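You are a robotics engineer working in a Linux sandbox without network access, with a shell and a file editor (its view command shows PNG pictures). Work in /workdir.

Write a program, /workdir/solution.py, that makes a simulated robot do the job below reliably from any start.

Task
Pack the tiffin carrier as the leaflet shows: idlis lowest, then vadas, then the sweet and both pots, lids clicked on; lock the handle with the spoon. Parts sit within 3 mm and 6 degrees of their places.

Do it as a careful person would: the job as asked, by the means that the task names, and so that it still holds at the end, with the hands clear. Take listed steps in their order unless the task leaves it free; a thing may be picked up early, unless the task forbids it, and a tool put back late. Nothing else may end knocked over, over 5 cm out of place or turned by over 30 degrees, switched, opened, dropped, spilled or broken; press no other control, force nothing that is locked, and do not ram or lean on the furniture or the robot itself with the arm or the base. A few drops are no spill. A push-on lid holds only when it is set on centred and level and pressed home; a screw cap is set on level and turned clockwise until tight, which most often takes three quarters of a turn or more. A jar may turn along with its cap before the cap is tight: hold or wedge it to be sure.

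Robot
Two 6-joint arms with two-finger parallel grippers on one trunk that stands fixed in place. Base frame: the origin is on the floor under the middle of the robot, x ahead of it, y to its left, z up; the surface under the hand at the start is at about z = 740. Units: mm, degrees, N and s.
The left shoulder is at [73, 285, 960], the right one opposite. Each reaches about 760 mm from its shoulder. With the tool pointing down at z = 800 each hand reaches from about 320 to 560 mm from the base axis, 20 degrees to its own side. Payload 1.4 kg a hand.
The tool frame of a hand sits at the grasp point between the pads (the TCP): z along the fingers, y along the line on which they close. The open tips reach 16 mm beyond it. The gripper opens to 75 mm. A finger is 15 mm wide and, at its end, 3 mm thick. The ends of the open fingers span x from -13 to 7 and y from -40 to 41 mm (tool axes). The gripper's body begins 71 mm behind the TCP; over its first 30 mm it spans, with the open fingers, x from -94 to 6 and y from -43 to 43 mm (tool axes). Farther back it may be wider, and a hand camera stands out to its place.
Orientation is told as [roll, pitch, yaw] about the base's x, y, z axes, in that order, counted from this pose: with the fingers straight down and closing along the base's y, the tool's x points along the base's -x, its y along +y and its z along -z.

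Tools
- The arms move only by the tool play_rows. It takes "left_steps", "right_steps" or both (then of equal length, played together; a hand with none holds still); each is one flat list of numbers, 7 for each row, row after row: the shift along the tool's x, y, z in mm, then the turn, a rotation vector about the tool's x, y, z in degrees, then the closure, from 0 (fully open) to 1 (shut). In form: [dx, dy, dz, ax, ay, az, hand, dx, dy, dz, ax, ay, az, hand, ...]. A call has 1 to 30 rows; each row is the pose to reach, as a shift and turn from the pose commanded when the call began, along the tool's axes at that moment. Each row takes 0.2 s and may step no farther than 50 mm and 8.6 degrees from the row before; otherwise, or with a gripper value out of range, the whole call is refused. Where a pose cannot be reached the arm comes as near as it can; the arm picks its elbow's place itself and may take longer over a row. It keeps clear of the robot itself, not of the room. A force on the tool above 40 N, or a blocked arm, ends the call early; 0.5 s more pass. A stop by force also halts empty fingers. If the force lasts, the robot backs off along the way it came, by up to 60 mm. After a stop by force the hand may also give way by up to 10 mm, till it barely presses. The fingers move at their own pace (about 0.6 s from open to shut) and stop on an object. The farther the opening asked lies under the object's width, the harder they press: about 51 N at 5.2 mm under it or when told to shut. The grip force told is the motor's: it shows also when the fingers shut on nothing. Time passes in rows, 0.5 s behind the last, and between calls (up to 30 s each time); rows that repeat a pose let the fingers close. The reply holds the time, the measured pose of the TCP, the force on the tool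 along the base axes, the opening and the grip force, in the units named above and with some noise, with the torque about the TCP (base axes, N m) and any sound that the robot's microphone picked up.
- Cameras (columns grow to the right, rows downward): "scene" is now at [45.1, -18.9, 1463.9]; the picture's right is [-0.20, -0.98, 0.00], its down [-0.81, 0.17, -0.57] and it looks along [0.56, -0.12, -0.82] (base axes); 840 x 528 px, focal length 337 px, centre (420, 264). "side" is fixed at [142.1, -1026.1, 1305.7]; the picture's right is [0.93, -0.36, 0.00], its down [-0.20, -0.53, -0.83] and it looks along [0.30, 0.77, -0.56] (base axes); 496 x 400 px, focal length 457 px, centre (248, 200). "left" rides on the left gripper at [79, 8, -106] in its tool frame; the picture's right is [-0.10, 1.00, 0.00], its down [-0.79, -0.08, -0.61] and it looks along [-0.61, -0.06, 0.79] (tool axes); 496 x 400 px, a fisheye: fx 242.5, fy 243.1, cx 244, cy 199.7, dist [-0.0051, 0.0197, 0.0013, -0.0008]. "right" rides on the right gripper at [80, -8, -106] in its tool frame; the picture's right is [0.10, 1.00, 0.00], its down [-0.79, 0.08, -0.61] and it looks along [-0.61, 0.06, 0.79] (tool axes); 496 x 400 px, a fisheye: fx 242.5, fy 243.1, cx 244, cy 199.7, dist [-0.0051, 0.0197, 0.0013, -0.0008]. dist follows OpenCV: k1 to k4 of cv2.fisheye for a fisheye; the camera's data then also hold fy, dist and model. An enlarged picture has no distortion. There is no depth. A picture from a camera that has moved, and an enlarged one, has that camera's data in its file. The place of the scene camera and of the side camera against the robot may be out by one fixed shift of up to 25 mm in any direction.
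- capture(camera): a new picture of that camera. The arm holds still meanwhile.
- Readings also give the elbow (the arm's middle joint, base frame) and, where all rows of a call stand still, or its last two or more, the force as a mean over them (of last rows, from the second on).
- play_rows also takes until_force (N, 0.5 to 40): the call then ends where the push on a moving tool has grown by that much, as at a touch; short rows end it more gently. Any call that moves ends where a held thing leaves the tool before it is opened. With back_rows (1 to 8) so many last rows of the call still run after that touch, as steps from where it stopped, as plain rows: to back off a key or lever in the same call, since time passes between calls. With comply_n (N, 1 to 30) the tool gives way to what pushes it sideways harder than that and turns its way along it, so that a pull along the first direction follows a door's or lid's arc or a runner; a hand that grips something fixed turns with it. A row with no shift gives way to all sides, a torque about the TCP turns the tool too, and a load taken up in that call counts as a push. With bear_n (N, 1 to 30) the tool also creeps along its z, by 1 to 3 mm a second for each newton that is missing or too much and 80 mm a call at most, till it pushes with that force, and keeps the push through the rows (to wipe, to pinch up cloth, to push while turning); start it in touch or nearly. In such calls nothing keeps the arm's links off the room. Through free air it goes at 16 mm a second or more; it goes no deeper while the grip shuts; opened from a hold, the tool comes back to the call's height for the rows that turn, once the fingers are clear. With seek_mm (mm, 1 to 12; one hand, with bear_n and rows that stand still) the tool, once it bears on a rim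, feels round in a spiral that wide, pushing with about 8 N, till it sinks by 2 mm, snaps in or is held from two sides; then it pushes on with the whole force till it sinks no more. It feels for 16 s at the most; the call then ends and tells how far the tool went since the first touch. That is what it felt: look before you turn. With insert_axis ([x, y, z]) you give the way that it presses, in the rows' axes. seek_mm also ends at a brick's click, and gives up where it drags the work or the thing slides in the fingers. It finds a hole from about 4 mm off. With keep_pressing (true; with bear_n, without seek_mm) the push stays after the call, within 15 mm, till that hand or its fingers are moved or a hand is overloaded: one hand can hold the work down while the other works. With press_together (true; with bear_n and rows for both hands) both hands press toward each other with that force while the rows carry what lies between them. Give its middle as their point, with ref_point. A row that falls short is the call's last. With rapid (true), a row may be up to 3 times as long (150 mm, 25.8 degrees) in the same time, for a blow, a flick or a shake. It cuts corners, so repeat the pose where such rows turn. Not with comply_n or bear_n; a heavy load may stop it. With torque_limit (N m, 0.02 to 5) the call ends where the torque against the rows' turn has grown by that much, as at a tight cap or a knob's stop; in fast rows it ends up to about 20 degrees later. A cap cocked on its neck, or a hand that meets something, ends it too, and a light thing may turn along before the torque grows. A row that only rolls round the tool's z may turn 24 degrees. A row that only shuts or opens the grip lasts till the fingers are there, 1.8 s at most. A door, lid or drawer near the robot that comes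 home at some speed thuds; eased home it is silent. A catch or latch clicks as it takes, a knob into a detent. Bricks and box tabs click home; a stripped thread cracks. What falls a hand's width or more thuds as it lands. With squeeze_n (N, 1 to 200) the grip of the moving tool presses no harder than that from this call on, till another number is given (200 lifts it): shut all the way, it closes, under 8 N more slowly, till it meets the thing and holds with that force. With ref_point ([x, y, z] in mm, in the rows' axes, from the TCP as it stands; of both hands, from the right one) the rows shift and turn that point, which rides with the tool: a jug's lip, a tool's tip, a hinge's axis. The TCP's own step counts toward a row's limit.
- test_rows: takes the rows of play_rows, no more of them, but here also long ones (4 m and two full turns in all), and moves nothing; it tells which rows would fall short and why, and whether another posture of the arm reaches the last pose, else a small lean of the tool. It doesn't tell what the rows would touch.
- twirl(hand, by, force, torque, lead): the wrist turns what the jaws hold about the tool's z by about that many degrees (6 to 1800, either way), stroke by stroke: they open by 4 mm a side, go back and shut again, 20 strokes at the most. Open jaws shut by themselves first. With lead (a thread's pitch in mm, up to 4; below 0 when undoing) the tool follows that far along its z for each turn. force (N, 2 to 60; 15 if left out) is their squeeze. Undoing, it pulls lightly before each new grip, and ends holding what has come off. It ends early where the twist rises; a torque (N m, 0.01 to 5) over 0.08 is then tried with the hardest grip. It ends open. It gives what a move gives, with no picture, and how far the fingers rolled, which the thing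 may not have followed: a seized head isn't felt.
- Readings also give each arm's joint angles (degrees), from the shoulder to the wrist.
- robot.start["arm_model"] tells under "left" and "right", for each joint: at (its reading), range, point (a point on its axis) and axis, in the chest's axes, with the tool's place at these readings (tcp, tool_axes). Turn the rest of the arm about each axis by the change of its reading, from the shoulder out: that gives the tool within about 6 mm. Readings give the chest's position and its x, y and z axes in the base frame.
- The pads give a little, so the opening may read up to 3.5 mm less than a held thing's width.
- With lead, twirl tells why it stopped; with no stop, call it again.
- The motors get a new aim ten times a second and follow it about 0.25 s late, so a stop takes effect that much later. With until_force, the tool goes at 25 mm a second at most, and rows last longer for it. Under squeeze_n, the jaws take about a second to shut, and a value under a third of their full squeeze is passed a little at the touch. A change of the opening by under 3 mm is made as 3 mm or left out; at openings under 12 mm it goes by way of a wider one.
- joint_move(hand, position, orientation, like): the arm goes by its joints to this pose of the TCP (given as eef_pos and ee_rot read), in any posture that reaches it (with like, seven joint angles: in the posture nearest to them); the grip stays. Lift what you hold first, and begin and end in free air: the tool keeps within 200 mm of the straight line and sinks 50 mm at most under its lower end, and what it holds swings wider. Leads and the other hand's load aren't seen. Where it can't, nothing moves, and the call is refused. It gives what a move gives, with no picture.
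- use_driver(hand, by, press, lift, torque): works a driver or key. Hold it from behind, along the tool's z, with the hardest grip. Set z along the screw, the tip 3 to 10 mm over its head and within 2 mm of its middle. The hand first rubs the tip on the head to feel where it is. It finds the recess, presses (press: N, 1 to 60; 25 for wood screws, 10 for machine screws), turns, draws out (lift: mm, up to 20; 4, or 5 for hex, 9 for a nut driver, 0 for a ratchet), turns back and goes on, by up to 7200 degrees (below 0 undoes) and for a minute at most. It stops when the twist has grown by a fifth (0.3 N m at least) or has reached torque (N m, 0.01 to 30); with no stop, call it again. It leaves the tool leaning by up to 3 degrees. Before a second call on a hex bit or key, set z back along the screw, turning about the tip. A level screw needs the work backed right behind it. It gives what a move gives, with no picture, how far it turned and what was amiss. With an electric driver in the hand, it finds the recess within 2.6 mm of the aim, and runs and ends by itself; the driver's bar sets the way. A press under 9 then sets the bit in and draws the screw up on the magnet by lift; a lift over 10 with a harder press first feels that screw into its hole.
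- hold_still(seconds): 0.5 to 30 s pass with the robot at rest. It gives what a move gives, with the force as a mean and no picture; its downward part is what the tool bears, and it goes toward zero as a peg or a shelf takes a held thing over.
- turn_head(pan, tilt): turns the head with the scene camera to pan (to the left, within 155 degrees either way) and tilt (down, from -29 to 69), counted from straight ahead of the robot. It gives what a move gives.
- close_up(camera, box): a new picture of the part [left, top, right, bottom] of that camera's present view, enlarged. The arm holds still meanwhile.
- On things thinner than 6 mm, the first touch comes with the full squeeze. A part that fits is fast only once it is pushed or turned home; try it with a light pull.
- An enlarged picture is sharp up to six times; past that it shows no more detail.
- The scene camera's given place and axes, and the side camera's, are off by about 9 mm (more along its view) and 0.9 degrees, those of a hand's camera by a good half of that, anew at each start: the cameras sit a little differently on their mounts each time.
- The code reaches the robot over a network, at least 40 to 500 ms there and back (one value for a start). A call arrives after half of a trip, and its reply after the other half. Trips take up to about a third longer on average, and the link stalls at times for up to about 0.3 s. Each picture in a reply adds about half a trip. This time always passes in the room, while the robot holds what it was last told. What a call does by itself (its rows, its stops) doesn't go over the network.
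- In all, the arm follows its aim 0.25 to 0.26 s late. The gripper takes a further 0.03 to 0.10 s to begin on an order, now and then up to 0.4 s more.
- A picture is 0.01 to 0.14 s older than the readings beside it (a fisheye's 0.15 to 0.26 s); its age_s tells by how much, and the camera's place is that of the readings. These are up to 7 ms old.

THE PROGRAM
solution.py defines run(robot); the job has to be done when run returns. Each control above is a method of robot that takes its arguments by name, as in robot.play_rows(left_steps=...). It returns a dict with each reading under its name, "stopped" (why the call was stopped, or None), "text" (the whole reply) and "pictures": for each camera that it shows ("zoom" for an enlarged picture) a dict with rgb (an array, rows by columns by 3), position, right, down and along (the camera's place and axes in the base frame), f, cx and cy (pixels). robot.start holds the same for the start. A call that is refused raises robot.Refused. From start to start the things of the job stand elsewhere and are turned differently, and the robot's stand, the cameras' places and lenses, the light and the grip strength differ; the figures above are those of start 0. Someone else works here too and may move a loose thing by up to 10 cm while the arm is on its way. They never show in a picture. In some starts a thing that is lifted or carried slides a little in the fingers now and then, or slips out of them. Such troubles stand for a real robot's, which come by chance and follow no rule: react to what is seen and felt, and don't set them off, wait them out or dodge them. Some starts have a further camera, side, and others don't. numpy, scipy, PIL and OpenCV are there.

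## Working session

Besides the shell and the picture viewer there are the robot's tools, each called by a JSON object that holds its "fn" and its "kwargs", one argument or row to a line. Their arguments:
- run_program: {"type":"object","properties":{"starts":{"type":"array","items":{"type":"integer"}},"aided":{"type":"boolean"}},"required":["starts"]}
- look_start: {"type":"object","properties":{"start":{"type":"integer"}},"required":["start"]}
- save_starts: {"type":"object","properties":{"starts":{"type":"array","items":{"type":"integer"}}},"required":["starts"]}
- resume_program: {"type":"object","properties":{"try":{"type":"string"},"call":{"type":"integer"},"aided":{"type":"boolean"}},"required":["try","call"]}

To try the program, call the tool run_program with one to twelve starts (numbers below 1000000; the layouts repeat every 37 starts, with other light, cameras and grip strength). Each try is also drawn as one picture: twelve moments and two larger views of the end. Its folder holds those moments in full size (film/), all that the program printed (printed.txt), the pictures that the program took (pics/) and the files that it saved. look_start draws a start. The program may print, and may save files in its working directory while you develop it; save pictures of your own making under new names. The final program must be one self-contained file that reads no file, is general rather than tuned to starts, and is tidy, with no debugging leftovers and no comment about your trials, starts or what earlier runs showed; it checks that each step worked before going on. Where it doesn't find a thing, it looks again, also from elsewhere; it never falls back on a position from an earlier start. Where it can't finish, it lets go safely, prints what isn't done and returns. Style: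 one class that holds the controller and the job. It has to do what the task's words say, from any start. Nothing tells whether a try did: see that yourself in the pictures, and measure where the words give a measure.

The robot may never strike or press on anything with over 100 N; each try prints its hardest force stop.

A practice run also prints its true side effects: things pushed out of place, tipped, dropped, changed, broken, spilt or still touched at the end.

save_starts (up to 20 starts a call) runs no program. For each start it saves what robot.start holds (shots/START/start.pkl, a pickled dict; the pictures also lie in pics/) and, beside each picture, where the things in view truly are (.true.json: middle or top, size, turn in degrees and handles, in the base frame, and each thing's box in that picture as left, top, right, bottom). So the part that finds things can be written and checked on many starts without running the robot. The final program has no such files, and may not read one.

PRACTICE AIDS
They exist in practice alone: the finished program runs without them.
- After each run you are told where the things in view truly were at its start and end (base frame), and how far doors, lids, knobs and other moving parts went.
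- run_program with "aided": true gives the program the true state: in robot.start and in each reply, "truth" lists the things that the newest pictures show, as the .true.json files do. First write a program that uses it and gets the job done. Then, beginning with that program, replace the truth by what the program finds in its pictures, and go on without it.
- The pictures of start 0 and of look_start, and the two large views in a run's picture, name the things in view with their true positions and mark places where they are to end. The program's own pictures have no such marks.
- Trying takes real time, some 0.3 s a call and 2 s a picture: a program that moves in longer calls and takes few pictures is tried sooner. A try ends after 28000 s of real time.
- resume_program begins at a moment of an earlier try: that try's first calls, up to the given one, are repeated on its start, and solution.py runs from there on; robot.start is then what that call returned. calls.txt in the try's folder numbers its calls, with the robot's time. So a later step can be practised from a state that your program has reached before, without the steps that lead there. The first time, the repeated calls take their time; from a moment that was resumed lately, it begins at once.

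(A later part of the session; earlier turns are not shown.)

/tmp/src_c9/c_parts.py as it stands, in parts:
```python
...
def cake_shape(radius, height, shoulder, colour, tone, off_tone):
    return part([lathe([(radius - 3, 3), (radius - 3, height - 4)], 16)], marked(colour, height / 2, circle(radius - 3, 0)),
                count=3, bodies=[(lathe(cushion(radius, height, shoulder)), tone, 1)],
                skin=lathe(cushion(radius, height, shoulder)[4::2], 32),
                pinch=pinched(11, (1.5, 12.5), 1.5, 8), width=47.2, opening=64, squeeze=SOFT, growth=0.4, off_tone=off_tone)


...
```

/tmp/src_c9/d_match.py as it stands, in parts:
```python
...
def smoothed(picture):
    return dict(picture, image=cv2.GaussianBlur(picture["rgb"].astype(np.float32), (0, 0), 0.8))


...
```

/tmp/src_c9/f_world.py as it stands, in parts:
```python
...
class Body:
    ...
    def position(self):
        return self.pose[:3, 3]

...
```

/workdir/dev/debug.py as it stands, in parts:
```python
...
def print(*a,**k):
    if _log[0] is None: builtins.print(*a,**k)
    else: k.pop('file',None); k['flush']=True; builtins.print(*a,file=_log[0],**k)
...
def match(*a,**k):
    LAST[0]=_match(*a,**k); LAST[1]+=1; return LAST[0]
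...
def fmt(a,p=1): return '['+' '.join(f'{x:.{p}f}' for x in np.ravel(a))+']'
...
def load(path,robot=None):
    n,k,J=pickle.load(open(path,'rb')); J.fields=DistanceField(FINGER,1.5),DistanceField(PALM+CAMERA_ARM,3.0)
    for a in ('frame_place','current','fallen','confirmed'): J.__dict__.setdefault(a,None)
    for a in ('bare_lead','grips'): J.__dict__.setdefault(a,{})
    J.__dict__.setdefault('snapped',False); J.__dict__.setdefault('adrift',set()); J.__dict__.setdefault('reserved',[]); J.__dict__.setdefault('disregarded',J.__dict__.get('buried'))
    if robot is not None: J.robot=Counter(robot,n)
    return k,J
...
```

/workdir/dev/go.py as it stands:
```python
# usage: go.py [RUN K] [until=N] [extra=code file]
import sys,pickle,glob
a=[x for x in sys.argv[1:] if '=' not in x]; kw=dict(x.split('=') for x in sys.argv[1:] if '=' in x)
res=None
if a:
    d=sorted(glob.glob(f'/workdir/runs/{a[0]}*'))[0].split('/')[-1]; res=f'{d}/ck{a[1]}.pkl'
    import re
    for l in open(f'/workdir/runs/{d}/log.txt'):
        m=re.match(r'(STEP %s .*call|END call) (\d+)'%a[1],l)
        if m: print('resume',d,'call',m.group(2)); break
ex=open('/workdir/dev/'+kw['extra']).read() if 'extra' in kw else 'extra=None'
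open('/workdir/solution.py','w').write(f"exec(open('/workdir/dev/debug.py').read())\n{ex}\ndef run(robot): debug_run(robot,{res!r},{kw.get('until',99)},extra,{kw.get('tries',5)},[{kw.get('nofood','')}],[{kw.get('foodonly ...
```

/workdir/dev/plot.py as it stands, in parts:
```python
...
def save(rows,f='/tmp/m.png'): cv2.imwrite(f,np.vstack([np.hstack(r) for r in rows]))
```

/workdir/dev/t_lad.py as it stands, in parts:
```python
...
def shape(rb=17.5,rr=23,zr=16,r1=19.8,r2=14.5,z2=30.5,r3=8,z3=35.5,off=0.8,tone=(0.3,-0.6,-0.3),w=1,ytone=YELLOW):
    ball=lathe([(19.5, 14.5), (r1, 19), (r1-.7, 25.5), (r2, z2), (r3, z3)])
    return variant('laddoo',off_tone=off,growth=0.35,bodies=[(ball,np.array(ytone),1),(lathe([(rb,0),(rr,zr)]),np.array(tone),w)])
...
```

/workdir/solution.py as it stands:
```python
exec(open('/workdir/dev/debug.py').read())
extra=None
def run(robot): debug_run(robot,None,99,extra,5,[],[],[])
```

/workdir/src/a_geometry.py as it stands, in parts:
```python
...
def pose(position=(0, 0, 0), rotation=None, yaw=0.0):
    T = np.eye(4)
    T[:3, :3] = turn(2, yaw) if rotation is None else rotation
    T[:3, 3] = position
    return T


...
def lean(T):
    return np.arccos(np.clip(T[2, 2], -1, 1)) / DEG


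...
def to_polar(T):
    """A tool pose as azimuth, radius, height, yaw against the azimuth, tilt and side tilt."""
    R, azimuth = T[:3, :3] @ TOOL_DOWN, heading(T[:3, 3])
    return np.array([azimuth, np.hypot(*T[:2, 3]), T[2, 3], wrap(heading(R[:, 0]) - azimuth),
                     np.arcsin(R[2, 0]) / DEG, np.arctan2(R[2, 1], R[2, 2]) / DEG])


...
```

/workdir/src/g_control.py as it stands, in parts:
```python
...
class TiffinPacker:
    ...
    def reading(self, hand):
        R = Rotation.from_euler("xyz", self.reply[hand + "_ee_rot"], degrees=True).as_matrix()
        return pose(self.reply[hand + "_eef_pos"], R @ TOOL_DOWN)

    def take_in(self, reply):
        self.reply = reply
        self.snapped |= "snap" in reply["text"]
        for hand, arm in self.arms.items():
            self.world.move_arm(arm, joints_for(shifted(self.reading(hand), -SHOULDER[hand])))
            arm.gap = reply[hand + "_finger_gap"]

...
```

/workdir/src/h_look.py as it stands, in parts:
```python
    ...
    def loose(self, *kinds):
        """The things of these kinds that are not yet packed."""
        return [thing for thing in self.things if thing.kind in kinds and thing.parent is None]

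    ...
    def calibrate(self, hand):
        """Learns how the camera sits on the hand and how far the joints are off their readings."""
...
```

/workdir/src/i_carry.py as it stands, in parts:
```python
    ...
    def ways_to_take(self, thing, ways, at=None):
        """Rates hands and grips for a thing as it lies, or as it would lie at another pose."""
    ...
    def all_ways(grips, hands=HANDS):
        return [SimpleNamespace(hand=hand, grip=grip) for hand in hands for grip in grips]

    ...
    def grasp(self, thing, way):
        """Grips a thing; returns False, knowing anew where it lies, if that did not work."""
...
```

```bash
cd /workdir; grep -h "~.* \(idli\|vada\)" runs/028_start1/log.txt | awk '$1~/~/{n=substr($1,2)+0; if(n>186 && n<606) print}' | cut -c7-100 | awk '{k=$3; s[k]=s[k]" "substr($1,2)":"$6} END{for(k in s) print k,s[k]}'; sed -n '/#383 TAKE/,/RECOVER/p' runs/028_start6/log.txt | cut -c1-150 | head -50; cat src/d_match.py
```

```text
vada0  421:0.68 423:0.67 428:0.75 432:0.79 434:0.85 437:0.83 448:0.89 451:0.81 454:0.67 467:0.92 472:0.92 475:0.86 484:0.86 489:0.90 499:0.85 511:0.88 514:0.91 516:0.66 524:0.76 543:0.78 558:0.78 577:0.79 592:0.90 595:0.88 605:0.71
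vada1  503:0.67 505:0.68 509:0.80 511:0.80 514:0.85 516:0.49 524:0.83 528:0.63 531:0.52 534:0.95 543:0.84 546:0.74 558:0.76 562:0.76 577:0.78 592:0.75 595:0.79 605:0.69
vada2  581:0.65 583:0.65 588:0.72 592:0.81 595:0.82 598:0.43 605:0.46
idli0  263:0.66 265:0.75 270:0.56 274:0.61 277:0.73 280:0.77 282:0.57 289:0.62 293:0.68 296:0.63 300:0.41 313:0.71 317:0.61 320:0.68 323:0.84 334:0.67 338:0.63 341:0.71 344:0.72 354:0.62 367:0.79 370:0.65 380:0.74
idli1  193:0.74 195:0.76 200:0.70 204:0.70 208:0.64 213:0.57 220:0.63 224:0.69 227:0.69 230:0.54 240:0.74 243:0.79 245:0.84 258:0.71 274:0.75 277:0.80 280:0.68 282:0.70 289:0.70 313:0.63 334:0.68 354:0.66 367:0.75 370:0.65 380:0.67
idli2  358:0.72 360:0.70 364:0.61 367:0.50 370:0.60 373:0.57 380:0.58
  #383 TAKE idli2 left tilt 42 side 0 room 14/7 at [396 262 744]
      #384 gap left 64 {} -> 64.0 F 0.1
      #386 travel left to [-6 330 -162 -4 42 0] miss 2.5
      ~387 l idli2 ok1 sc 0.64 sh 0.97 su 2 ch [-1.6 1.5 -1.1 0.1 0.4 0.7] pr [1.8 1.4 1.4]
      #388 reach left 10.5>1.6 in 1 off [-0.9 1.0 -1.1] lead [-0.6 -0.1 1.1 0.1 -0.0 0.2] F [0.6 -0.3 -0.4]
      ~389 l idli2 ok2 sc 0.62 sh 0.98 su 1 ch [-0.8 0.1 -0.3 -0.0 0.3 -0.2] pr [1.2 0.5 0.8]
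      #391 reach left 13.0>1.0 in 2 off [-0.6 -0.6 -0.7] lead [0.5 -0.8 1.1 0.1 -0.2 0.0] F [-0.5 0.2 -0.7]
      #392 gap left 46 {'squeeze_n': 200} -> 46.1 F 0.0
      #393 gap left 51 {} -> 51.1 F 0.1
      #394 gap left 45 {'squeeze_n': 200} -> 45.1 F 0.1
      #395 gap left 51 {} -> 51.1 F 0.0
      #396 gap left 44 {'squeeze_n': 200} -> 44.2 F 0.3
      #397 gap left 51 {} -> 50.2 F 0.1
      #398 gap left 44 {'squeeze_n': 200} -> 43.6 F 2.3
      ~400 l idli2 REJ2 sc 0.54 sh 0.62 su 4 ch [7.7 -0.1 -2.9 0.5 -3.3 0.6] pr [1.8 0.9 1.1]
  #400 taken True in hand off [-1.0 -0.1 -0.9 -0.2 0.2 -0.1]
      #402 travel left to [-44 575 -132 1 42 0] miss 54.9
      ~403 l tin1 ok1 sc 0.73 sh 0.65 su 1 ch [0.1 1.1 0.3 0.1 -0.0 0.1] pr [2.1 1.9 1.7]
      ~403 l idli2 REJ2 sc 0.45 sh 0.61 su 3 ch [7.3 -0.6 -2.7 -0.9 -2.4 0.9] pr [1.8 0.9 1.1]
      ~403 l idli0 ok2 sc 0.69 sh 0.35 su 1 ch [-1.0 -0.4 0.1 0.0 0.0 -1.3] pr [0.3 0.2 0.4]
      ~403 l idli1 ok1 sc 0.65 sh 0.47 su 1 ch [0.3 -0.1 -0.0 -0.0 -0.0 0.1] pr [0.3 0.2 0.4]
      #405 reach left 3.4>1.4 in 1 off [0.4 -1.1 1.2] lead [0.7 -1.4 1.8 -0.1 -0.3 0.0] F [0.7 -0.6 0.4]
      ~406 l tin1 ok1 sc 0.78 sh 0.75 su 1 ch [-0.8 0.2 0.6 0.1 0.1 0.0] pr [1.1 1.3 1.3]
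      ~406 l idli2 REJ2 sc 0.54 sh 0.60 su 3 ch [7.0 -0.8 -2.5 -2.1 -2.0 -0.2] pr [1.8 0.9 1.2]
      ~406 l idli0 ok1 sc 0.72 sh 0.44 su 0 ch [-0.0 -0.0 0.0 -0.0 0.0 0.0] pr [0.5 0.2 0.4]
      ~406 l idli1 ok1 sc 0.70 sh 0.50 su 1 ch [0.1 0.2 -0.1 0.0 -0.0 0.1] pr [0.4 0.2 0.3]
      #407 reach left 1.7>0.9 in 1 off [-0.5 -0.4 1.1] lead [0.5 -1.7 2.5 -0.2 -0.4 -0.0] F [-0.8 -0.1 -0.8]
      #409 reach left 4.0>0.5 in 1 off [0.4 0.2 0.5] lead [0.7 -1.5 2.8 -0.2 -0.4 0.0] F [-0.1 -0.1 -0.4]
      ~410 l tin1 ok2 sc 0.59 sh 0.74 su 2 ch [-0.7 0.2 0.0 -0.0 -0.1 0.0] pr [0.7 0.9 1.0]
      ~410 l idli2 REJ2 sc 0.53 sh 0.43 su 3 ch [7.1 -0.2 -2.5 -0.1 -1.5 0.3] pr [1.8 1.0 1.2]
      #411 reach left 7.3>0.7 in 1 off [0.4 -0.2 0.6] lead [1.0 -1.7 3.1 -0.2 -0.4 0.1] F [0.9 -0.7 -1.2]
   #412 NOTE seat [-0.10 -0.21 0.34]
      #413 gap left 52 {} -> 51.6 F 0.0
      #416 travel left to [-52 491 -72 -79 -5 26] miss 3.9
      ~417 l tin1 ok1 sc 0.70 sh 0.92 su 0 ch [0.7 0.6 0.3 0.1 -0.0 -0.1] pr [2.4 2.1 1.7]
      ~417 l idli2 REJ2 sc 0.32 sh 0.90 su 1 ch [-1.5 -2.0 -0.0 -0.0 0.0 -1.0] pr [2.6 2.1 0.4]
      ~417 l idli0 ok2 sc 0.56 sh 0.79 su 1 ch [0.8 0.4 -0.0 -0.0 0.0 -0.0] pr [1.1 1.0 0.5]
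      ~417 l idli1 ok2 sc 0.59 sh 1.00 su 2 ch [0.0 0.3 0.0 0.0 -0.0 -0.0] pr [1.0 1.0 0.4]
   TROUBLE the idli does not lie in the tin as it should @ <module>/run/debug_run/attempt/put_in/check_tin
the third idli: the idli does not lie in the tin as it should
  #417 RECOVER 2


# ---------------------------------------------------------------- matching outlines to pictures

def smoothed(picture):
    return dict(picture, image=cv2.GaussianBlur(picture["rgb"].astype(np.float32), (0, 0), 0.8))


def outline_points(shape, eye, count):
    """Points on a shape's outline as seen from eye: places, tangents, outward ways, tones, weights."""
    edges = shape.edges
    facing = (unit(eye - edges[:, :3]) * edges[:, 9:12]).sum(1)
    rows = [edges[(facing > 0.1) | ~edges[:, 9:12].any(1)]]
    for corners, tone, weight in shape.bodies:
        rays = corners - eye
        sight = unit(rays.mean(0))
        across = unit(np.cross(sight, (0.3, 0.5, 0.1)))
        flat = np.c_[rays @ across, rays @ np.cross(sight, across)] / np.maximum(rays @ sight, 1)[:, None]
        ring = corners[cv2.convexHull((flat * 1000).astype(np.float32), returnPoints=False)[:, 0]]
        ends = np.roll(ring, -1, axis=0)
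        outward = unit(np.cross(ends - ring, ring - eye))
        outward *= np.sign(((ring - corners.mean(0)) * outward).sum(1))[:, None]
        rows.append(np.c_[ring, ends, outward, np.tile(np.r_[0, 0, 0, tone, weight], (len(ring), 1))])
    rows = np.vstack(rows)
    if not len(rows):
        rows = edges
    ways = rows[:, 3:6] - rows[:, :3]
    lengths = np.linalg.norm(np.cross(ways, unit(rows[:, :3] - eye)), axis=1) * rows[:, 15] + 1e-6
    total = np.cumsum(lengths)
    at = (np.arange(count) + 0.5) / count * total[-1]
    i = np.searchsorted(total, at)
    share = 1 - (total[i] - at) / lengths[i]
    return np.c_[rows[i, :3] + share[:, None] * ways[i], unit(ways[i]), rows[i, 6:9], rows[i, 12:]]


def hides(solids, points):
    """Which of the solids (an array of half-space sets) stands before which point, all in a camera's axes."""
    solids = np.reshape(solids, (-1, PLANES, 4)).astype(np.float32)
    slope = (solids[..., :3].reshape(-1, 3) @ points.T.astype(np.float32)).reshape(-1, PLANES, len(points)) + 1e-6
    cut = -solids[..., 3:] / slope
    enters, leaves = np.where(slope < 0, cut, 0).max(1), np.where(slope > 0, cut, 1).min(1)
    return np.minimum(leaves, 1 - 3 / np.linalg.norm(points, axis=1)) > enters


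def outline_in_view(lens, shape, T, solids, count):
    """The visible outline of a shape at pose T in the camera's axes; solids are in these axes too."""
    rows = outline_points(shape, inverse(T)[:3, 3], count)
    points = moved(T, rows[:, :3])
    pixels = project(lens, points)
    height, width = lens["rgb"].shape[:2]
    seen = (pixels > 3).all(1) & (pixels < (width - 3, height - 3)).all(1) & (points[:, 2] > 15)
    if lens.get("model") == "fisheye":
        seen &= np.hypot(pixels[:, 0] - lens["cx"], pixels[:, 1] - lens["cy"]) < 1.08 * lens["f"]
    seen &= ~hides(solids, points).any(0)
    rows, points, pixels = rows[seen], points[seen], pixels[seen]
    slopes = np.stack([project(lens, points + 0.01 * axis) - pixels for axis in T[:3, :3].T], 2) * 100
    tangents = unit(np.einsum("nij,nj->ni", slopes, rows[:, 3:6]))
    normals = tangents[:, ::-1] * [1, -1]
    normals *= np.where(np.einsum("ni,nij,nj->n", normals, slopes, rows[:, 6:9]) < 0, -1, 1)[:, None]
    motion = np.concatenate([slopes, np.cross(rows[:, None, :3], slopes) * DEG], 2)
    return SimpleNamespace(points=rows[:, :3], pixels=pixels, normals=normals, tangents=tangents,
                           tones=rows[:, 9:12], off_tone=shape.off_tone, motion=motion, share=len(rows) / count,
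                           jacobian=np.einsum("ni,nij->nj", normals, motion),
                           scale=lens["f"] / np.linalg.norm(points, axis=1).mean() if len(rows) else 1.0)


def contrasts(fall, line, pick=slice(None)):
    """How much the colour falls off (fall is (n, m, 3)) as expected and in any way, each with its worth."""
    tones = line.tones[pick]
    return ((np.einsum("nmc,nc->nm", fall, tones), 1.0),
            (0.5 * np.linalg.norm(fall, axis=2), np.where(tones.any(1), line.off_tone, 1.0)[:, None]))


def edge_candidates(image, line, reach, keep=4):
    """For each outline point the best edges along its normal: their offsets and strengths."""
    offsets = np.arange(-reach - 2, reach + 3.0)
    rays = line.pixels[:, None] + offsets[None, :, None] * line.normals[:, None]
    profile = sum(sample(image, rays + k * line.tangents[:, None]) for k in (-1.5, 0, 1.5)) / 3
    strength, fine = 0, 0
    for g, worth in contrasts(-np.gradient(profile, axis=1), line):
        before, here, after = g[:, 1:-3], g[:, 2:-2], g[:, 3:-1]
        peak = worth * ((here >= before) & (here > after) & (here > 0.8)) * here ** 2 / (here ** 2 + 12.0)
        shift = 0.5 * (after - before) / np.maximum(2 * here - before - after, 1e-6)
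        strength, fine = np.maximum(peak, strength), np.where(peak > strength, offsets[2:-2] + shift, fine)
    best = np.argsort(-strength * (1.5 - np.abs(fine) / (reach + 1)), axis=1)[:, :keep]
    return np.take_along_axis(fine, best, 1), np.take_along_axis(strength, best, 1)


def likely_shifts(image, line, spread, keep):
    """Shifts of the whole outline in the picture, within three sigmas, where it fits best."""
    reach = 3 * np.sqrt(np.linalg.eigvalsh(spread)[-1])
    step = max(1.5, reach / 16)
    steps = np.arange(-np.ceil(reach / step), np.ceil(reach / step) + 1) * step
    shifts = np.stack(np.meshgrid(steps, steps), 2).reshape(-1, 2)
    smooth = cv2.GaussianBlur(image, (0, 0), 0.4 * step)
    pick = slice(None, None, max(1, len(line.pixels) // 90))
    at, across = line.pixels[pick, None] + shifts, 0.6 * step * line.normals[pick, None]
    fall = sample(smooth, at - across) - sample(smooth, at + across)
    score = np.max([worth * g / (np.abs(g) + 12) for g, worth in contrasts(fall, line, pick)], axis=0).mean(0)
    score -= 0.006 * np.einsum("ni,ij,nj->n", shifts, np.linalg.inv(spread), shifts)
    grid = score.reshape(len(steps), -1)
    peaks = np.flatnonzero(grid == ndimage.maximum_filter(grid, 3))
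    peaks = peaks[np.argsort(-score[peaks])][:keep]
    return shifts[peaks], step


def refine(lens, shape, T, prior, solids, change, width, count):
    """Fits a small change of the pose T to the edges, from a first guess that is good to width pixels.

    A seventh unknown lets the whole outline grow a little, as glare and shade make it do.
    """
    stiffness = np.linalg.inv(np.pad(prior, (0, 1)) + np.diag([0] * 6 + [shape.growth ** 2]))
    change = np.r_[change, 0]
    for stage in range(3):
        line = outline_in_view(lens, shape, T @ from_vector(change), solids, count)
        if len(line.pixels) < 12:
            return None
        finest = max(0.7, 0.22 * line.scale)
        width = max(width, finest)
        offsets, strengths = edge_candidates(lens["image"], line, int(2.5 * width + 3))
        noise = (0.4 + 0.16 * line.scale) ** 2 * max(1, len(offsets) / 16)
        start, J = change * ([1] * 6 + [0]), np.c_[line.jacobian, np.full(len(offsets), line.scale)]
        for sigma in np.geomspace(width, finest if stage == 2 else max(finest, width / 2.5), 7):
            misses = offsets - (J @ (change - start))[:, None]
            odds = strengths * np.exp(-0.5 * (misses / sigma) ** 2)
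            shares = odds / (odds.sum(1, keepdims=True) + 0.15)
            H = (J.T * shares.sum(1)) @ J / noise
            change = change + np.linalg.solve(H + stiffness, J.T @ (shares * misses).sum(1) / noise - stiffness @ change)
        width = sigma
    support = (strengths * np.exp(-0.5 * (misses / (1.5 * finest)) ** 2)).max(1)
    return SimpleNamespace(change=change[:6], score=support.mean(), line=line, support=support,
                           information=H[:6, :6] - np.outer(H[6, :6], H[6, :6]) / (H[6, 6] + stiffness[6, 6]),
                           surprise=change @ stiffness @ change)


def glance(lens, shape, T):
    """How well a shape fits just as it is posed."""
    line = outline_in_view(lens, shape, T, (), 220)
    if len(line.pixels) < 12:
        return 0.0
    offsets, strengths = edge_candidates(lens["image"], line, int(3 * line.scale) + 2)
    return (strengths * np.exp(-0.5 * (offsets / (0.5 + line.scale)) ** 2)).max(1).mean()


def match(lens, shape, T, prior, solids, count=220):
    """The best fit of a shape near the pose T (camera's axes), given that pose's covariance."""
    if len(solids):
        outline = moved(T, outline_points(shape, inverse(T)[:3, 3], 60)[:, :3])
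        solids = solids[hides(solids - [0, 0, 0, 6], outline).any(1)]
    line = outline_in_view(lens, shape, T, solids, count)
    if len(line.pixels) < 12:
        return None
    motion = line.motion.mean(0)
    spread = motion @ prior @ motion.T + 0.5 * np.eye(2)
    gain = prior @ motion.T @ np.linalg.inv(spread)
    rest = np.einsum("ni,ij,nj->n", line.jacobian, prior - gain @ motion @ prior, line.jacobian)
    shifts, step = likely_shifts(lens["image"], line, spread, 3)
    width = min(np.sqrt(rest.mean() + 0.5 * step ** 2), 14)
    fits = [refine(lens, shape, T, prior, solids, gain @ shift, width, count) for shift in shifts]
    return max(filter(None, fits), key=lambda fit: fit.score - 0.006 * fit.surprise, default=None)
```

```bash
cd /workdir; cat > /tmp/size.py <<'E'
exec(open('/workdir/dev/debug.py').read())
import copy
def recs(path):
    with open(path,'rb') as f:
        lens=pickle.load(f); lens['rgb']=cv2.imdecode(lens['png'],1); lens=smoothed(lens); R=[]
        while True:
            try: R.append(pickle.load(f))
            except EOFError: return lens,R
def scaled(kind,r,h=None):
    a={'idli':(23,0.54,'steel',BRIGHT,0.85),'vada':(21,0.48,'fried',BROWN,0.5)}[kind]
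    s=cake_shape(r,h or a[0],*a[1:]); s.growth=0.05; return s
if __name__=='__main__':
  for arg in sys.argv[2:]:
    lens,R=recs(f'/workdir/runs/{sys.argv[1]}/dbg/{arg}.pkl')
    for r in R:
        if r['kind'] in('idli','vada'):
            out=[]
            for rad in np.arange(21,25.1,0.5):
                f=match(lens,scaled(r['kind'],rad),r['after'],r['prior']*0.5,r['screens']); out.append(f.score if f else 0)
            print(arg,r['kind'],fmt(r['after'][:3,3],0),'best',np.arange(21,25.1,0.5)[np.argmax(out)],fmt(out,2))
E
python /tmp/size.py 028_start1 193 195 263 358 380 421 605; python /tmp/size.py 028_start6 387 389 400 417
```

```text
193 idli [-15 -50 166] best 24.0 [0.48 0.48 0.44 0.48 0.56 0.66 0.80 0.77 0.69]
195 idli [-9 -35 158] best 24.0 [0.33 0.41 0.41 0.44 0.48 0.64 0.75 0.71 0.61]
263 idli [3 -55 155] best 24.5 [0.50 0.49 0.51 0.59 0.64 0.63 0.69 0.72 0.61]
358 idli [-2 -54 149] best 24.0 [0.51 0.51 0.56 0.58 0.62 0.66 0.74 0.72 0.57]
380 idli [24 -95 276] best 22.0 [0.52 0.48 0.55 0.54 0.50 0.40 0.55 0.55 0.35]
380 idli [-17 -61 266] best 24.5 [0.59 0.46 0.49 0.50 0.50 0.55 0.68 0.69 0.45]
380 idli [-21 -109 250] best 24.5 [0.70 0.41 0.42 0.42 0.61 0.66 0.65 0.72 0.53]
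421 vada [-7 -52 159] best 23.5 [0.38 0.41 0.41 0.37 0.43 0.68 0.67 0.57 0.43]
605 vada [16 -140 251] best 24.0 [0.35 0.36 0.33 0.34 0.30 0.39 0.44 0.28 0.29]
605 vada [-5 -166 214] best 24.0 [0.53 0.42 0.39 0.39 0.48 0.58 0.69 0.48 0.39]
605 vada [-29 -127 236] best 24.0 [0.50 0.41 0.43 0.43 0.47 0.60 0.67 0.45 0.41]
387 idli [3 -59 158] best 24.0 [0.44 0.49 0.48 0.49 0.54 0.59 0.65 0.60 0.39]
389 idli [1 -45 156] best 24.0 [0.45 0.43 0.41 0.42 0.53 0.57 0.63 0.57 0.38]
400 idli [1 -24 153] best 22.0 [0.48 0.49 0.53 0.53 0.43 0.40 0.32 0.33 0.33]
417 idli [20 -153 250] best 21.5 [0.44 0.46 0.36 0.36 0.31 0.31 0.30 0.21 0.27]
417 idli [-27 -159 221] best 21.0 [0.74 0.69 0.54 0.51 0.47 0.49 0.56 0.54 0.36]
417 idli [-18 -119 248] best 24.5 [0.42 0.48 0.49 0.42 0.42 0.45 0.53 0.56 0.38]
```

```bash
cd /workdir; python - <<'E'
import sys; sys.argv=['x']; 
src=open('/tmp/size.py').read().split("if __name__")[0]; exec(src)
ims=[]
for n in (389,400,303,417):
    lens,R=recs(f'/workdir/runs/028_start6/dbg/{n}.pkl'); im=lens['rgb'].astype(float)
    im=np.clip((im-np.percentile(im,1))/(np.percentile(im,99.5)-np.percentile(im,1))*255,0,255).astype(np.uint8)
    ims.append(cv2.resize(im,(620,620)))
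Image.fromarray(np.vstack([np.hstack(ims[:2]),np.hstack(ims[2:])])).save('/tmp/m.png')
E
cat runs/028_start6/printed.txt | tail -5
```

```text
FAILED RuntimeError('gave up at the third idli')
```

View /tmp/m.png

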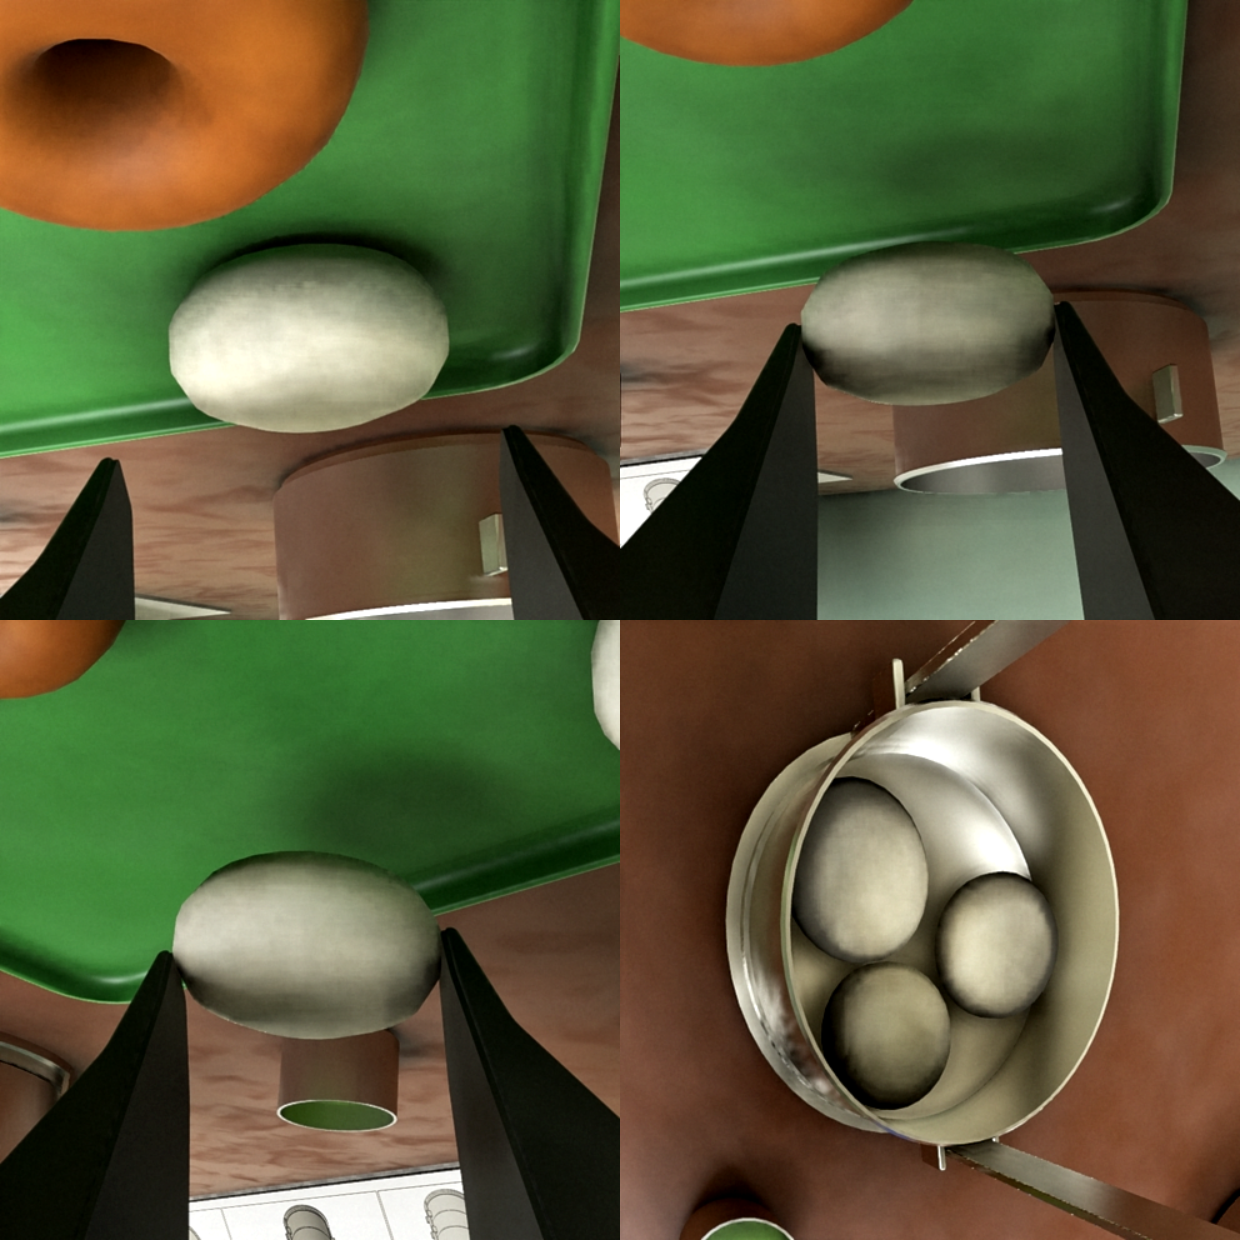

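```bash
cd /workdir; cat > dev/x_shut.py <<'E'
def extra(J):
    me=int(os.getcwd().split('start')[-1].split('_')[0])
    J.calibrate('left')
    R=J.robot
    def rows(gaps,dy=0,**o):
        J.closure['left']=float(np.clip(1-gaps[-1]/75,0,1))
        r=R.play_rows(left_steps=[v for g in gaps for v in (0,dy,0,0,0,0,float(np.clip(1-g/75,0,1)))],**o); J.take_in(r)
        if r['stopped']: J.command['left']=J.reading('left')
        else: J.command['left']=J.command['left']@pose((0,dy,0))
        return f"{r['left_finger_gap']:.1f}/{r['left_finger_force']:.1f}{'!' if r['stopped'] else ''}"
    S={'A':lambda:rows([46,46],squeeze_n=200),
       'B':lambda:rows([50.5,50.5,46.2,46.2],squeeze_n=200),
       'C':lambda:rows([57,53,49.6,49.6,46.4,46.4],squeeze_n=200),
       'D':lambda:rows([50.5,50.5,45.5,45.5,45.5],squeeze_n=4),
       'E':lambda:rows([50.5,50.5,0,0,0,0],squeeze_n=2.5),
       'F':lambda:rows([46,46,46],squeeze_n=5)}
    order={0:'ABC',1:'DEF',2:'BCA',3:'EFD'}[me%4]
    todo=list(order)
    def shut_on(hand,thing):
        k=todo.pop(0); out=[]
        for i in range(7):
            out.append(S[k]())
            rows([64,64],squeeze_n=200)
            if i<6: rows([64],dy=[2,-4,4,-4,4,-2][i])
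        out.append('probe '+rows([50.5,50.5,46.2,46.2],squeeze_n=200))
        builtins.print(time.strftime('%H:%M:%S'),k,thing.kind,' '.join(out)); print('EXP',k,thing.kind,' '.join(out))
        return False
    J.shut_on=shut_on
    builtins.print('begin',time.strftime('%H:%M:%S'))
    for t in sorted(J.loose('idli','vada'),key=lambda t:(t.kind,-t.position[1])):
        if not todo: break
        ways=J.ways_to_take(t,J.all_ways([g for g in t.shape.grips if abs(to_polar(g)[5])<1],['left']))
        if ways and max(w.take_room for w in ways)>6:
            J.grasp(t,max(ways,key=lambda w:min(w.take_room,14)-0.03*abs(lean(w.grip)-150)))
E
python dev/go.py until=1 extra=x_shut.py; cat solution.py | tail -2
```

```text
def run(robot): debug_run(robot,None,1,extra,5,[],[],[])
```

{"fn": "run_program", "kwargs": {
  "starts": [0,1,6,3],
  "aided": true
}}

```text
start 0: the program ran to its end; ended at 205 s after 130 calls; force stops 0; side effects: none; picture: runs/029_start0/film.png
truly, at the start (base frame, mm): tiffin frame middle [496.0, -198.0, 833.0], turned 89.0 degrees; tiffin tin middle [595.0, -13.0, 766.0], turned -27.0 degrees; tiffin tin middle [592.0, -367.0, 766.0], turned 97.0 degrees; tiffin tin middle [566.0, 191.0, 766.0], turned -54.0 degrees; idli middle [366.0, 153.0, 755.0], turned -85.0 degrees; vada middle [288.0, 146.0, 754.0], turned -85.0 degrees; idli middle [372.0, 75.0, 755.0], turned -85.0 degrees; vada middle [294.0, 69.0, 754.0], turned -85.0 degrees; idli middle [378.0, -3.0, 755.0], turned -85.0 degrees; vada middle [301.0, -9.0, 754.0], turned -85.0 degrees; chutney pot middle [264.0, -421.0, 755.0], turned -159.0 degrees; chutney pot middle [476.0, -341.0, 755.0], turned 57.0 degrees; laddoo sweet middle [379.0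, -215.0, 758.0], turned -168.0 degrees; tiffin lid middle [652.0, -545.0, 752.0], turned 178.0 degrees; carrying handle middle [407.0, -504.0, 765.0], turned 135.0 degrees; tiffin spoon middle [298.0, -566.0, 754.0], turned -90.0 degrees
truly, at the end (base frame, mm): tiffin frame middle [496.0, -198.0, 833.0], turned 89.0 degrees; tiffin tin middle [595.0, -13.0, 766.0], turned -27.0 degrees; tiffin tin middle [592.0, -367.0, 766.0], turned 97.0 degrees; tiffin tin middle [566.0, 191.0, 766.0], turned -54.0 degrees; idli middle [366.0, 153.0, 755.0], turned -86.0 degrees; vada middle [288.0, 146.0, 754.0], turned -85.0 degrees; idli middle [372.0, 75.0, 755.0], turned -85.0 degrees; vada middle [294.0, 69.0, 754.0], turned -85.0 degrees; idli middle [378.0, -3.0, 755.0], turned -85.0 degrees; vada middle [301.0, -9.0, 754.0], turned -85.0 degrees; chutney pot middle [264.0, -421.0, 755.0], turned -159.0 degrees; chutney pot middle [476.0, -341.0, 755.0], turned 57.0 degrees; laddoo sweet middle [379.0, -215.0, 758.0], turned -168.0 degrees; tiffin lid middle [652.0, -545.0, 752.0], turned 178.0 degrees; carrying handle middle [407.0, -504.0, 765.0], turned 135.0 degrees; tiffin spoon middle [298.0, -566.0, 754.0], turned -90.0 degrees
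begin 06:12:05
06:13:05 A idli 44.8/5.7 45.6/0.4 45.6/0.0 45.6/0.1 45.6/0.0 45.6/0.1 45.6/0.1 probe 46.8/0.0
06:13:55 B idli 45.4/5.6 45.6/5.2! 45.6/5.4! 45.4/5.6! 45.6/5.2! 45.2/5.0! 45.4/5.8! probe 45.2/6.1!
06:14:41 C idli 46.0/0.1! 46.2/0.9 46.2/0.3 46.2/0.2 46.2/0.1 46.2/0.1 46.2/0.1 probe 46.2/0.0

start 1: the program ran to its end; ended at 221 s after 130 calls; force stops 0; side effects: none; picture: runs/029_start1/film.png
truly, at the start (base frame, mm): tiffin frame middle [556.0, -135.0, 833.0], turned -173.0 degrees; tiffin tin middle [645.0, 53.0, 766.0], turned -177.0 degrees; tiffin tin middle [667.0, -326.0, 766.0], turned -141.0 degrees; tiffin tin middle [635.0, 285.0, 766.0], turned -23.0 degrees; idli middle [475.0, 275.0, 755.0], turned -91.0 degrees; vada middle [397.0, 276.0, 754.0], turned -91.0 degrees; idli middle [474.0, 197.0, 755.0], turned -91.0 degrees; vada middle [396.0, 198.0, 754.0], turned -91.0 degrees; idli middle [472.0, 119.0, 755.0], turned -91.0 degrees; vada middle [394.0, 120.0, 754.0], turned -91.0 degrees; chutney pot middle [354.0, -136.0, 755.0], turned 155.0 degrees; chutney pot middle [513.0, -445.0, 755.0], turned -68.0 degrees; laddoo sweet middle [432.0, -196.0, 758.0], turned 21.0 degrees; tiffin lid middle [751.0, -512.0, 752.0], turned -8.0 degrees; carrying handle middle [507.0, -587.0, 765.0], turned 36.0 degrees; tiffin spoon middle [403.0, -490.0, 754.0], turned -92.0 degrees
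truly, at the end (base frame, mm): tiffin frame middle [556.0, -135.0, 833.0], turned -173.0 degrees; tiffin tin middle [645.0, 53.0, 766.0], turned -177.0 degrees; tiffin tin middle [667.0, -326.0, 766.0], turned -141.0 degrees; tiffin tin middle [635.0, 285.0, 766.0], turned -23.0 degrees; idli middle [474.0, 274.0, 755.0], turned -91.0 degrees; vada middle [397.0, 276.0, 754.0], turned -91.0 degrees; idli middle [474.0, 197.0, 755.0], turned -89.0 degrees; vada middle [396.0, 198.0, 754.0], turned -91.0 degrees; idli middle [473.0, 119.0, 755.0], turned -94.0 degrees; vada middle [394.0, 120.0, 754.0], turned -91.0 degrees; chutney pot middle [354.0, -136.0, 755.0], turned 155.0 degrees; chutney pot middle [513.0, -445.0, 755.0], turned -68.0 degrees; laddoo sweet middle [432.0, -196.0, 758.0], turned 21.0 degrees; tiffin lid middle [751.0, -512.0, 752.0], turned -8.0 degrees; carrying handle middle [507.0, -587.0, 765.0], turned 36.0 degrees; tiffin spoon middle [403.0, -490.0, 754.0], turned -92.0 degrees
begin 06:12:03
06:13:13 D idli 46.3/3.3 45.6/4.5! 46.3/2.8 44.4/10.2! 45.6/4.8! 45.6/4.4! 45.6/4.8! probe 45.4/5.9
06:14:17 E idli 44.9/6.3 46.3/2.5 44.9/5.7 44.9/4.9 46.3/2.2 44.4/6.3 44.6/6.0 probe 46.1/1.6
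06:15:10 F idli 45.6/3.7 45.6/4.1 46.1/2.7! 45.6/3.3 45.4/4.1 44.9/6.6 46.3/1.8 probe 46.6/0.7

start 6: the program ran to its end; ended at 182 s after 128 calls; force stops 0; side effects: none; picture: runs/029_start6/film.png
truly, at the start (base frame, mm): tiffin frame middle [455.0, -168.0, 833.0], turned 90.0 degrees; tiffin tin middle [570.0, -3.0, 766.0], turned -169.0 degrees; tiffin tin middle [483.0, -364.0, 766.0], turned 23.0 degrees; tiffin tin middle [545.0, 275.0, 766.0], turned -27.0 degrees; idli middle [382.0, 266.0, 755.0], turned -90.0 degrees; vada middle [304.0, 266.0, 754.0], turned -90.0 degrees; idli middle [383.0, 188.0, 755.0], turned -90.0 degrees; vada middle [305.0, 188.0, 754.0], turned -90.0 degrees; idli middle [383.0, 110.0, 755.0], turned -90.0 degrees; vada middle [305.0, 110.0, 754.0], turned -90.0 degrees; chutney pot middle [319.0, -88.0, 755.0], turned -7.0 degrees; chutney pot middle [391.0, -54.0, 755.0], turned -65.0 degrees; laddoo sweet middle [643.0, -260.0, 758.0], turned 144.0 degrees; tiffin lid middle [612.0, -556.0, 752.0], turned -57.0 degrees; carrying handle middle [430.0, -595.0, 765.0], turned -98.0 degrees; tiffin spoon middle [316.0, -541.0, 754.0], turned -104.0 degrees
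truly, at the end (base frame, mm): tiffin frame middle [455.0, -168.0, 833.0], turned 90.0 degrees; tiffin tin middle [570.0, -3.0, 766.0], turned -169.0 degrees; tiffin tin middle [483.0, -364.0, 766.0], turned 23.0 degrees; tiffin tin middle [545.0, 275.0, 766.0], turned -27.0 degrees; idli middle [383.0, 266.0, 755.0], turned -89.0 degrees; vada middle [304.0, 266.0, 754.0], turned -90.0 degrees; idli middle [382.0, 188.0, 755.0], turned -90.0 degrees; vada middle [305.0, 188.0, 754.0], turned -90.0 degrees; idli middle [384.0, 111.0, 755.0], turned -90.0 degrees; vada middle [305.0, 110.0, 754.0], turned -90.0 degrees; chutney pot middle [319.0, -88.0, 755.0], turned -7.0 degrees; chutney pot middle [391.0, -54.0, 755.0], turned -65.0 degrees; laddoo sweet middle [643.0, -260.0, 758.0], turned 144.0 degrees; tiffin lid middle [612.0, -556.0, 752.0], turned -57.0 degrees; carrying handle middle [430.0, -595.0, 765.0], turned -98.0 degrees; tiffin spoon middle [316.0, -541.0, 754.0], turned -104.0 degrees
begin 06:11:59
06:12:51 B idli 46.6/0.1 46.6/0.0 46.6/0.1 46.6/0.1 46.6/0.0 46.6/0.1 46.6/0.0 probe 46.6/0.2
06:13:41 C idli 46.7/0.1 46.7/0.0 46.7/0.0 46.7/0.0 46.7/0.1 46.7/0.0 46.7/0.1 probe 46.7/0.0
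06:14:23 A idli 46.1/2.0! 44.8/6.0 46.1/2.0! 46.3/0.2 46.3/0.0 46.3/0.5 46.3/0.1 probe 46.3/0.0

start 3: the program ran to its end; ended at 235 s after 129 calls; force stops 0; side effects: none; picture: runs/029_start3/film.png
truly, at the start (base frame, mm): tiffin frame middle [488.0, -211.0, 833.0], turned -91.0 degrees; tiffin tin middle [619.0, -17.0, 766.0], turned 10.0 degrees; tiffin tin middle [475.0, -370.0, 766.0], turned 94.0 degrees; tiffin tin middle [694.0, 149.0, 766.0], turned -25.0 degrees; idli middle [432.0, 172.0, 755.0], turned -106.0 degrees; vada middle [357.0, 194.0, 754.0], turned -106.0 degrees; idli middle [410.0, 97.0, 755.0], turned -106.0 degrees; vada middle [335.0, 119.0, 754.0], turned -106.0 degrees; idli middle [388.0, 23.0, 755.0], turned -106.0 degrees; vada middle [314.0, 44.0, 754.0], turned -106.0 degrees; chutney pot middle [342.0, -275.0, 755.0], turned 58.0 degrees; chutney pot middle [316.0, -655.0, 755.0], turned 46.0 degrees; laddoo sweet middle [304.0, -83.0, 758.0], turned -31.0 degrees; tiffin lid middle [608.0, -519.0, 752.0], turned -88.0 degrees; carrying handle middle [436.0, -613.0, 765.0], turned -75.0 degrees; tiffin spoon middle [315.0, -504.0, 754.0], turned -83.0 degrees
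truly, at the end (base frame, mm): tiffin frame middle [488.0, -211.0, 833.0], turned -91.0 degrees; tiffin tin middle [619.0, -17.0, 766.0], turned 10.0 degrees; tiffin tin middle [475.0, -370.0, 766.0], turned 94.0 degrees; tiffin tin middle [694.0, 149.0, 766.0], turned -25.0 degrees; idli middle [432.0, 173.0, 755.0], turned -105.0 degrees; vada middle [357.0, 194.0, 754.0], turned -106.0 degrees; idli middle [410.0, 98.0, 755.0], turned -108.0 degrees; vada middle [336.0, 119.0, 754.0], turned -106.0 degrees; idli middle [389.0, 23.0, 755.0], turned -105.0 degrees; vada middle [314.0, 44.0, 754.0], turned -106.0 degrees; chutney pot middle [342.0, -275.0, 755.0], turned 58.0 degrees; chutney pot middle [316.0, -655.0, 755.0], turned 46.0 degrees; laddoo sweet middle [304.0, -83.0, 758.0], turned -31.0 degrees; tiffin lid middle [608.0, -519.0, 752.0], turned -88.0 degrees; carrying handle middle [436.0, -613.0, 765.0], turned -75.0 degrees; tiffin spoon middle [315.0, -504.0, 754.0], turned -83.0 degrees
begin 06:12:17
06:13:33 E idli 45.8/4.8 45.8/4.8 45.8/5.2 45.6/4.0 45.4/4.7 46.1/2.9 46.6/2.5 probe 45.1/5.5
06:14:25 F idli 45.8/3.0 45.3/3.6 44.6/5.2 46.1/1.7 45.6/3.2 45.9/1.6 46.2/0.0 probe 46.2/0.1
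06:15:28 D idli 46.1/4.1 45.8/4.8 45.8/5.1! 45.8/5.3! 45.6/5.0! 46.2/3.5 45.9/4.6 probe 46.4/2.9
```

{"fn": "run_program", "kwargs": {
  "starts": [4,5],
  "aided": true
}}

```text
start 4: the program ran to its end; ended at 187 s after 129 calls; force stops 0; side effects: none; picture: runs/030_start4/film.png
truly, at the start (base frame, mm): tiffin frame middle [532.0, -267.0, 833.0], turned 28.0 degrees; tiffin tin middle [558.0, -21.0, 766.0], turned -170.0 degrees; tiffin tin middle [467.0, -464.0, 766.0], turned -15.0 degrees; tiffin tin middle [540.0, 175.0, 766.0], turned -6.0 degrees; idli middle [378.0, 117.0, 755.0], turned -83.0 degrees; vada middle [300.0, 108.0, 754.0], turned -83.0 degrees; idli middle [387.0, 40.0, 755.0], turned -83.0 degrees; vada middle [310.0, 31.0, 754.0], turned -83.0 degrees; idli middle [396.0, -37.0, 755.0], turned -83.0 degrees; vada middle [319.0, -47.0, 754.0], turned -83.0 degrees; chutney pot middle [382.0, -308.0, 755.0], turned -113.0 degrees; chutney pot middle [298.0, -454.0, 755.0], turned 14.0 degrees; laddoo sweet middle [353.0, -223.0, 758.0], turned 18.0 degrees; tiffin lid middle [600.0, -678.0, 752.0], turned 78.0 degrees; carrying handle middle [368.0, -680.0, 765.0], turned -73.0 degrees; tiffin spoon middle [288.0, -599.0, 754.0], turned -101.0 degrees
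truly, at the end (base frame, mm): tiffin frame middle [532.0, -267.0, 833.0], turned 28.0 degrees; tiffin tin middle [558.0, -21.0, 766.0], turned -170.0 degrees; tiffin tin middle [467.0, -464.0, 766.0], turned -15.0 degrees; tiffin tin middle [540.0, 175.0, 766.0], turned -6.0 degrees; idli middle [379.0, 119.0, 755.0], turned -84.0 degrees; vada middle [300.0, 108.0, 754.0], turned -83.0 degrees; idli middle [388.0, 39.0, 755.0], turned -83.0 degrees; vada middle [310.0, 31.0, 754.0], turned -83.0 degrees; idli middle [397.0, -36.0, 755.0], turned -83.0 degrees; vada middle [319.0, -47.0, 754.0], turned -83.0 degrees; chutney pot middle [382.0, -308.0, 755.0], turned -113.0 degrees; chutney pot middle [298.0, -454.0, 755.0], turned 14.0 degrees; laddoo sweet middle [353.0, -223.0, 758.0], turned 18.0 degrees; tiffin lid middle [600.0, -678.0, 752.0], turned 78.0 degrees; carrying handle middle [368.0, -680.0, 765.0], turned -73.0 degrees; tiffin spoon middle [288.0, -599.0, 754.0], turned -101.0 degrees
begin 06:17:55
06:18:38 A idli 45.9/0.2! 45.9/0.1 45.9/0.1 45.9/0.0 45.9/0.0 45.9/0.1 45.9/0.0 probe 45.9/0.1
06:19:30 B idli 46.5/3.0 45.3/5.6! 45.3/5.8! 44.6/9.3! 45.6/5.8! 45.3/5.9! 45.3/6.0! probe 46.5/2.6
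06:20:34 C idli 45.3/6.1 46.8/2.1 45.6/5.4 46.8/1.6 45.3/5.5 46.8/1.2 45.6/5.5 probe 45.3/5.5!

start 5: the program ran to its end; ended at 229 s after 133 calls; force stops 0; side effects: tiffin idli0 broken; picture: runs/030_start5/film.png
truly, at the start (base frame, mm): tiffin frame middle [613.0, -226.0, 833.0], turned -91.0 degrees; tiffin tin middle [391.0, -150.0, 766.0], turned -15.0 degrees; tiffin tin middle [583.0, -397.0, 766.0], turned 60.0 degrees; tiffin tin middle [608.0, 45.0, 766.0], turned 101.0 degrees; idli middle [424.0, 226.0, 755.0], turned -97.0 degrees; vada middle [347.0, 236.0, 754.0], turned -97.0 degrees; idli middle [414.0, 149.0, 755.0], turned -97.0 degrees; vada middle [337.0, 159.0, 754.0], turned -97.0 degrees; idli middle [404.0, 71.0, 755.0], turned -97.0 degrees; vada middle [327.0, 82.0, 754.0], turned -97.0 degrees; chutney pot middle [274.0, -117.0, 755.0], turned 0.0 degrees; chutney pot middle [259.0, -200.0, 755.0], turned 59.0 degrees; laddoo sweet middle [522.0, -111.0, 758.0], turned 19.0 degrees; tiffin lid middle [591.0, -614.0, 752.0], turned 169.0 degrees; carrying handle middle [403.0, -552.0, 765.0], turned 119.0 degrees; tiffin spoon middle [266.0, -556.0, 754.0], turned -90.0 degrees
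truly, at the end (base frame, mm): tiffin frame middle [613.0, -226.0, 833.0], turned -91.0 degrees; tiffin tin middle [391.0, -150.0, 766.0], turned -15.0 degrees; tiffin tin middle [583.0, -397.0, 766.0], turned 60.0 degrees; tiffin tin middle [608.0, 45.0, 766.0], turned 101.0 degrees; idli middle [424.0, 224.0, 755.0], turned -96.0 degrees; vada middle [347.0, 236.0, 754.0], turned -97.0 degrees; idli middle [413.0, 149.0, 755.0], turned -99.0 degrees; vada middle [337.0, 159.0, 754.0], turned -97.0 degrees; idli middle [403.0, 71.0, 755.0], turned -98.0 degrees; vada middle [327.0, 82.0, 754.0], turned -97.0 degrees; chutney pot middle [274.0, -117.0, 755.0], turned 0.0 degrees; chutney pot middle [259.0, -200.0, 755.0], turned 59.0 degrees; laddoo sweet middle [522.0, -111.0, 758.0], turned 19.0 degrees; tiffin lid middle [591.0, -614.0, 752.0], turned 169.0 degrees; carrying handle middle [403.0, -552.0, 765.0], turned 119.0 degrees; tiffin spoon middle [266.0, -556.0, 754.0], turned -90.0 degrees
begin 06:18:06
06:19:05 D idli 46.3/3.1 45.0/6.8! 46.4/2.9 45.1/0.0! 45.1/0.1 46.1/0.0 45.1/0.1 probe 46.1/0.0
06:20:18 E idli 45.8/3.1 45.4/4.4 44.1/19.9 45.8/3.1 46.0/1.8 44.5/6.6 45.2/4.3 probe 46.4/1.1
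06:21:33 F idli 44.5/10.3! 45.5/5.3 46.1/3.4! 45.9/4.7 45.8/4.3 45.6/4.6 46.1/3.0 probe 46.5/2.1
```

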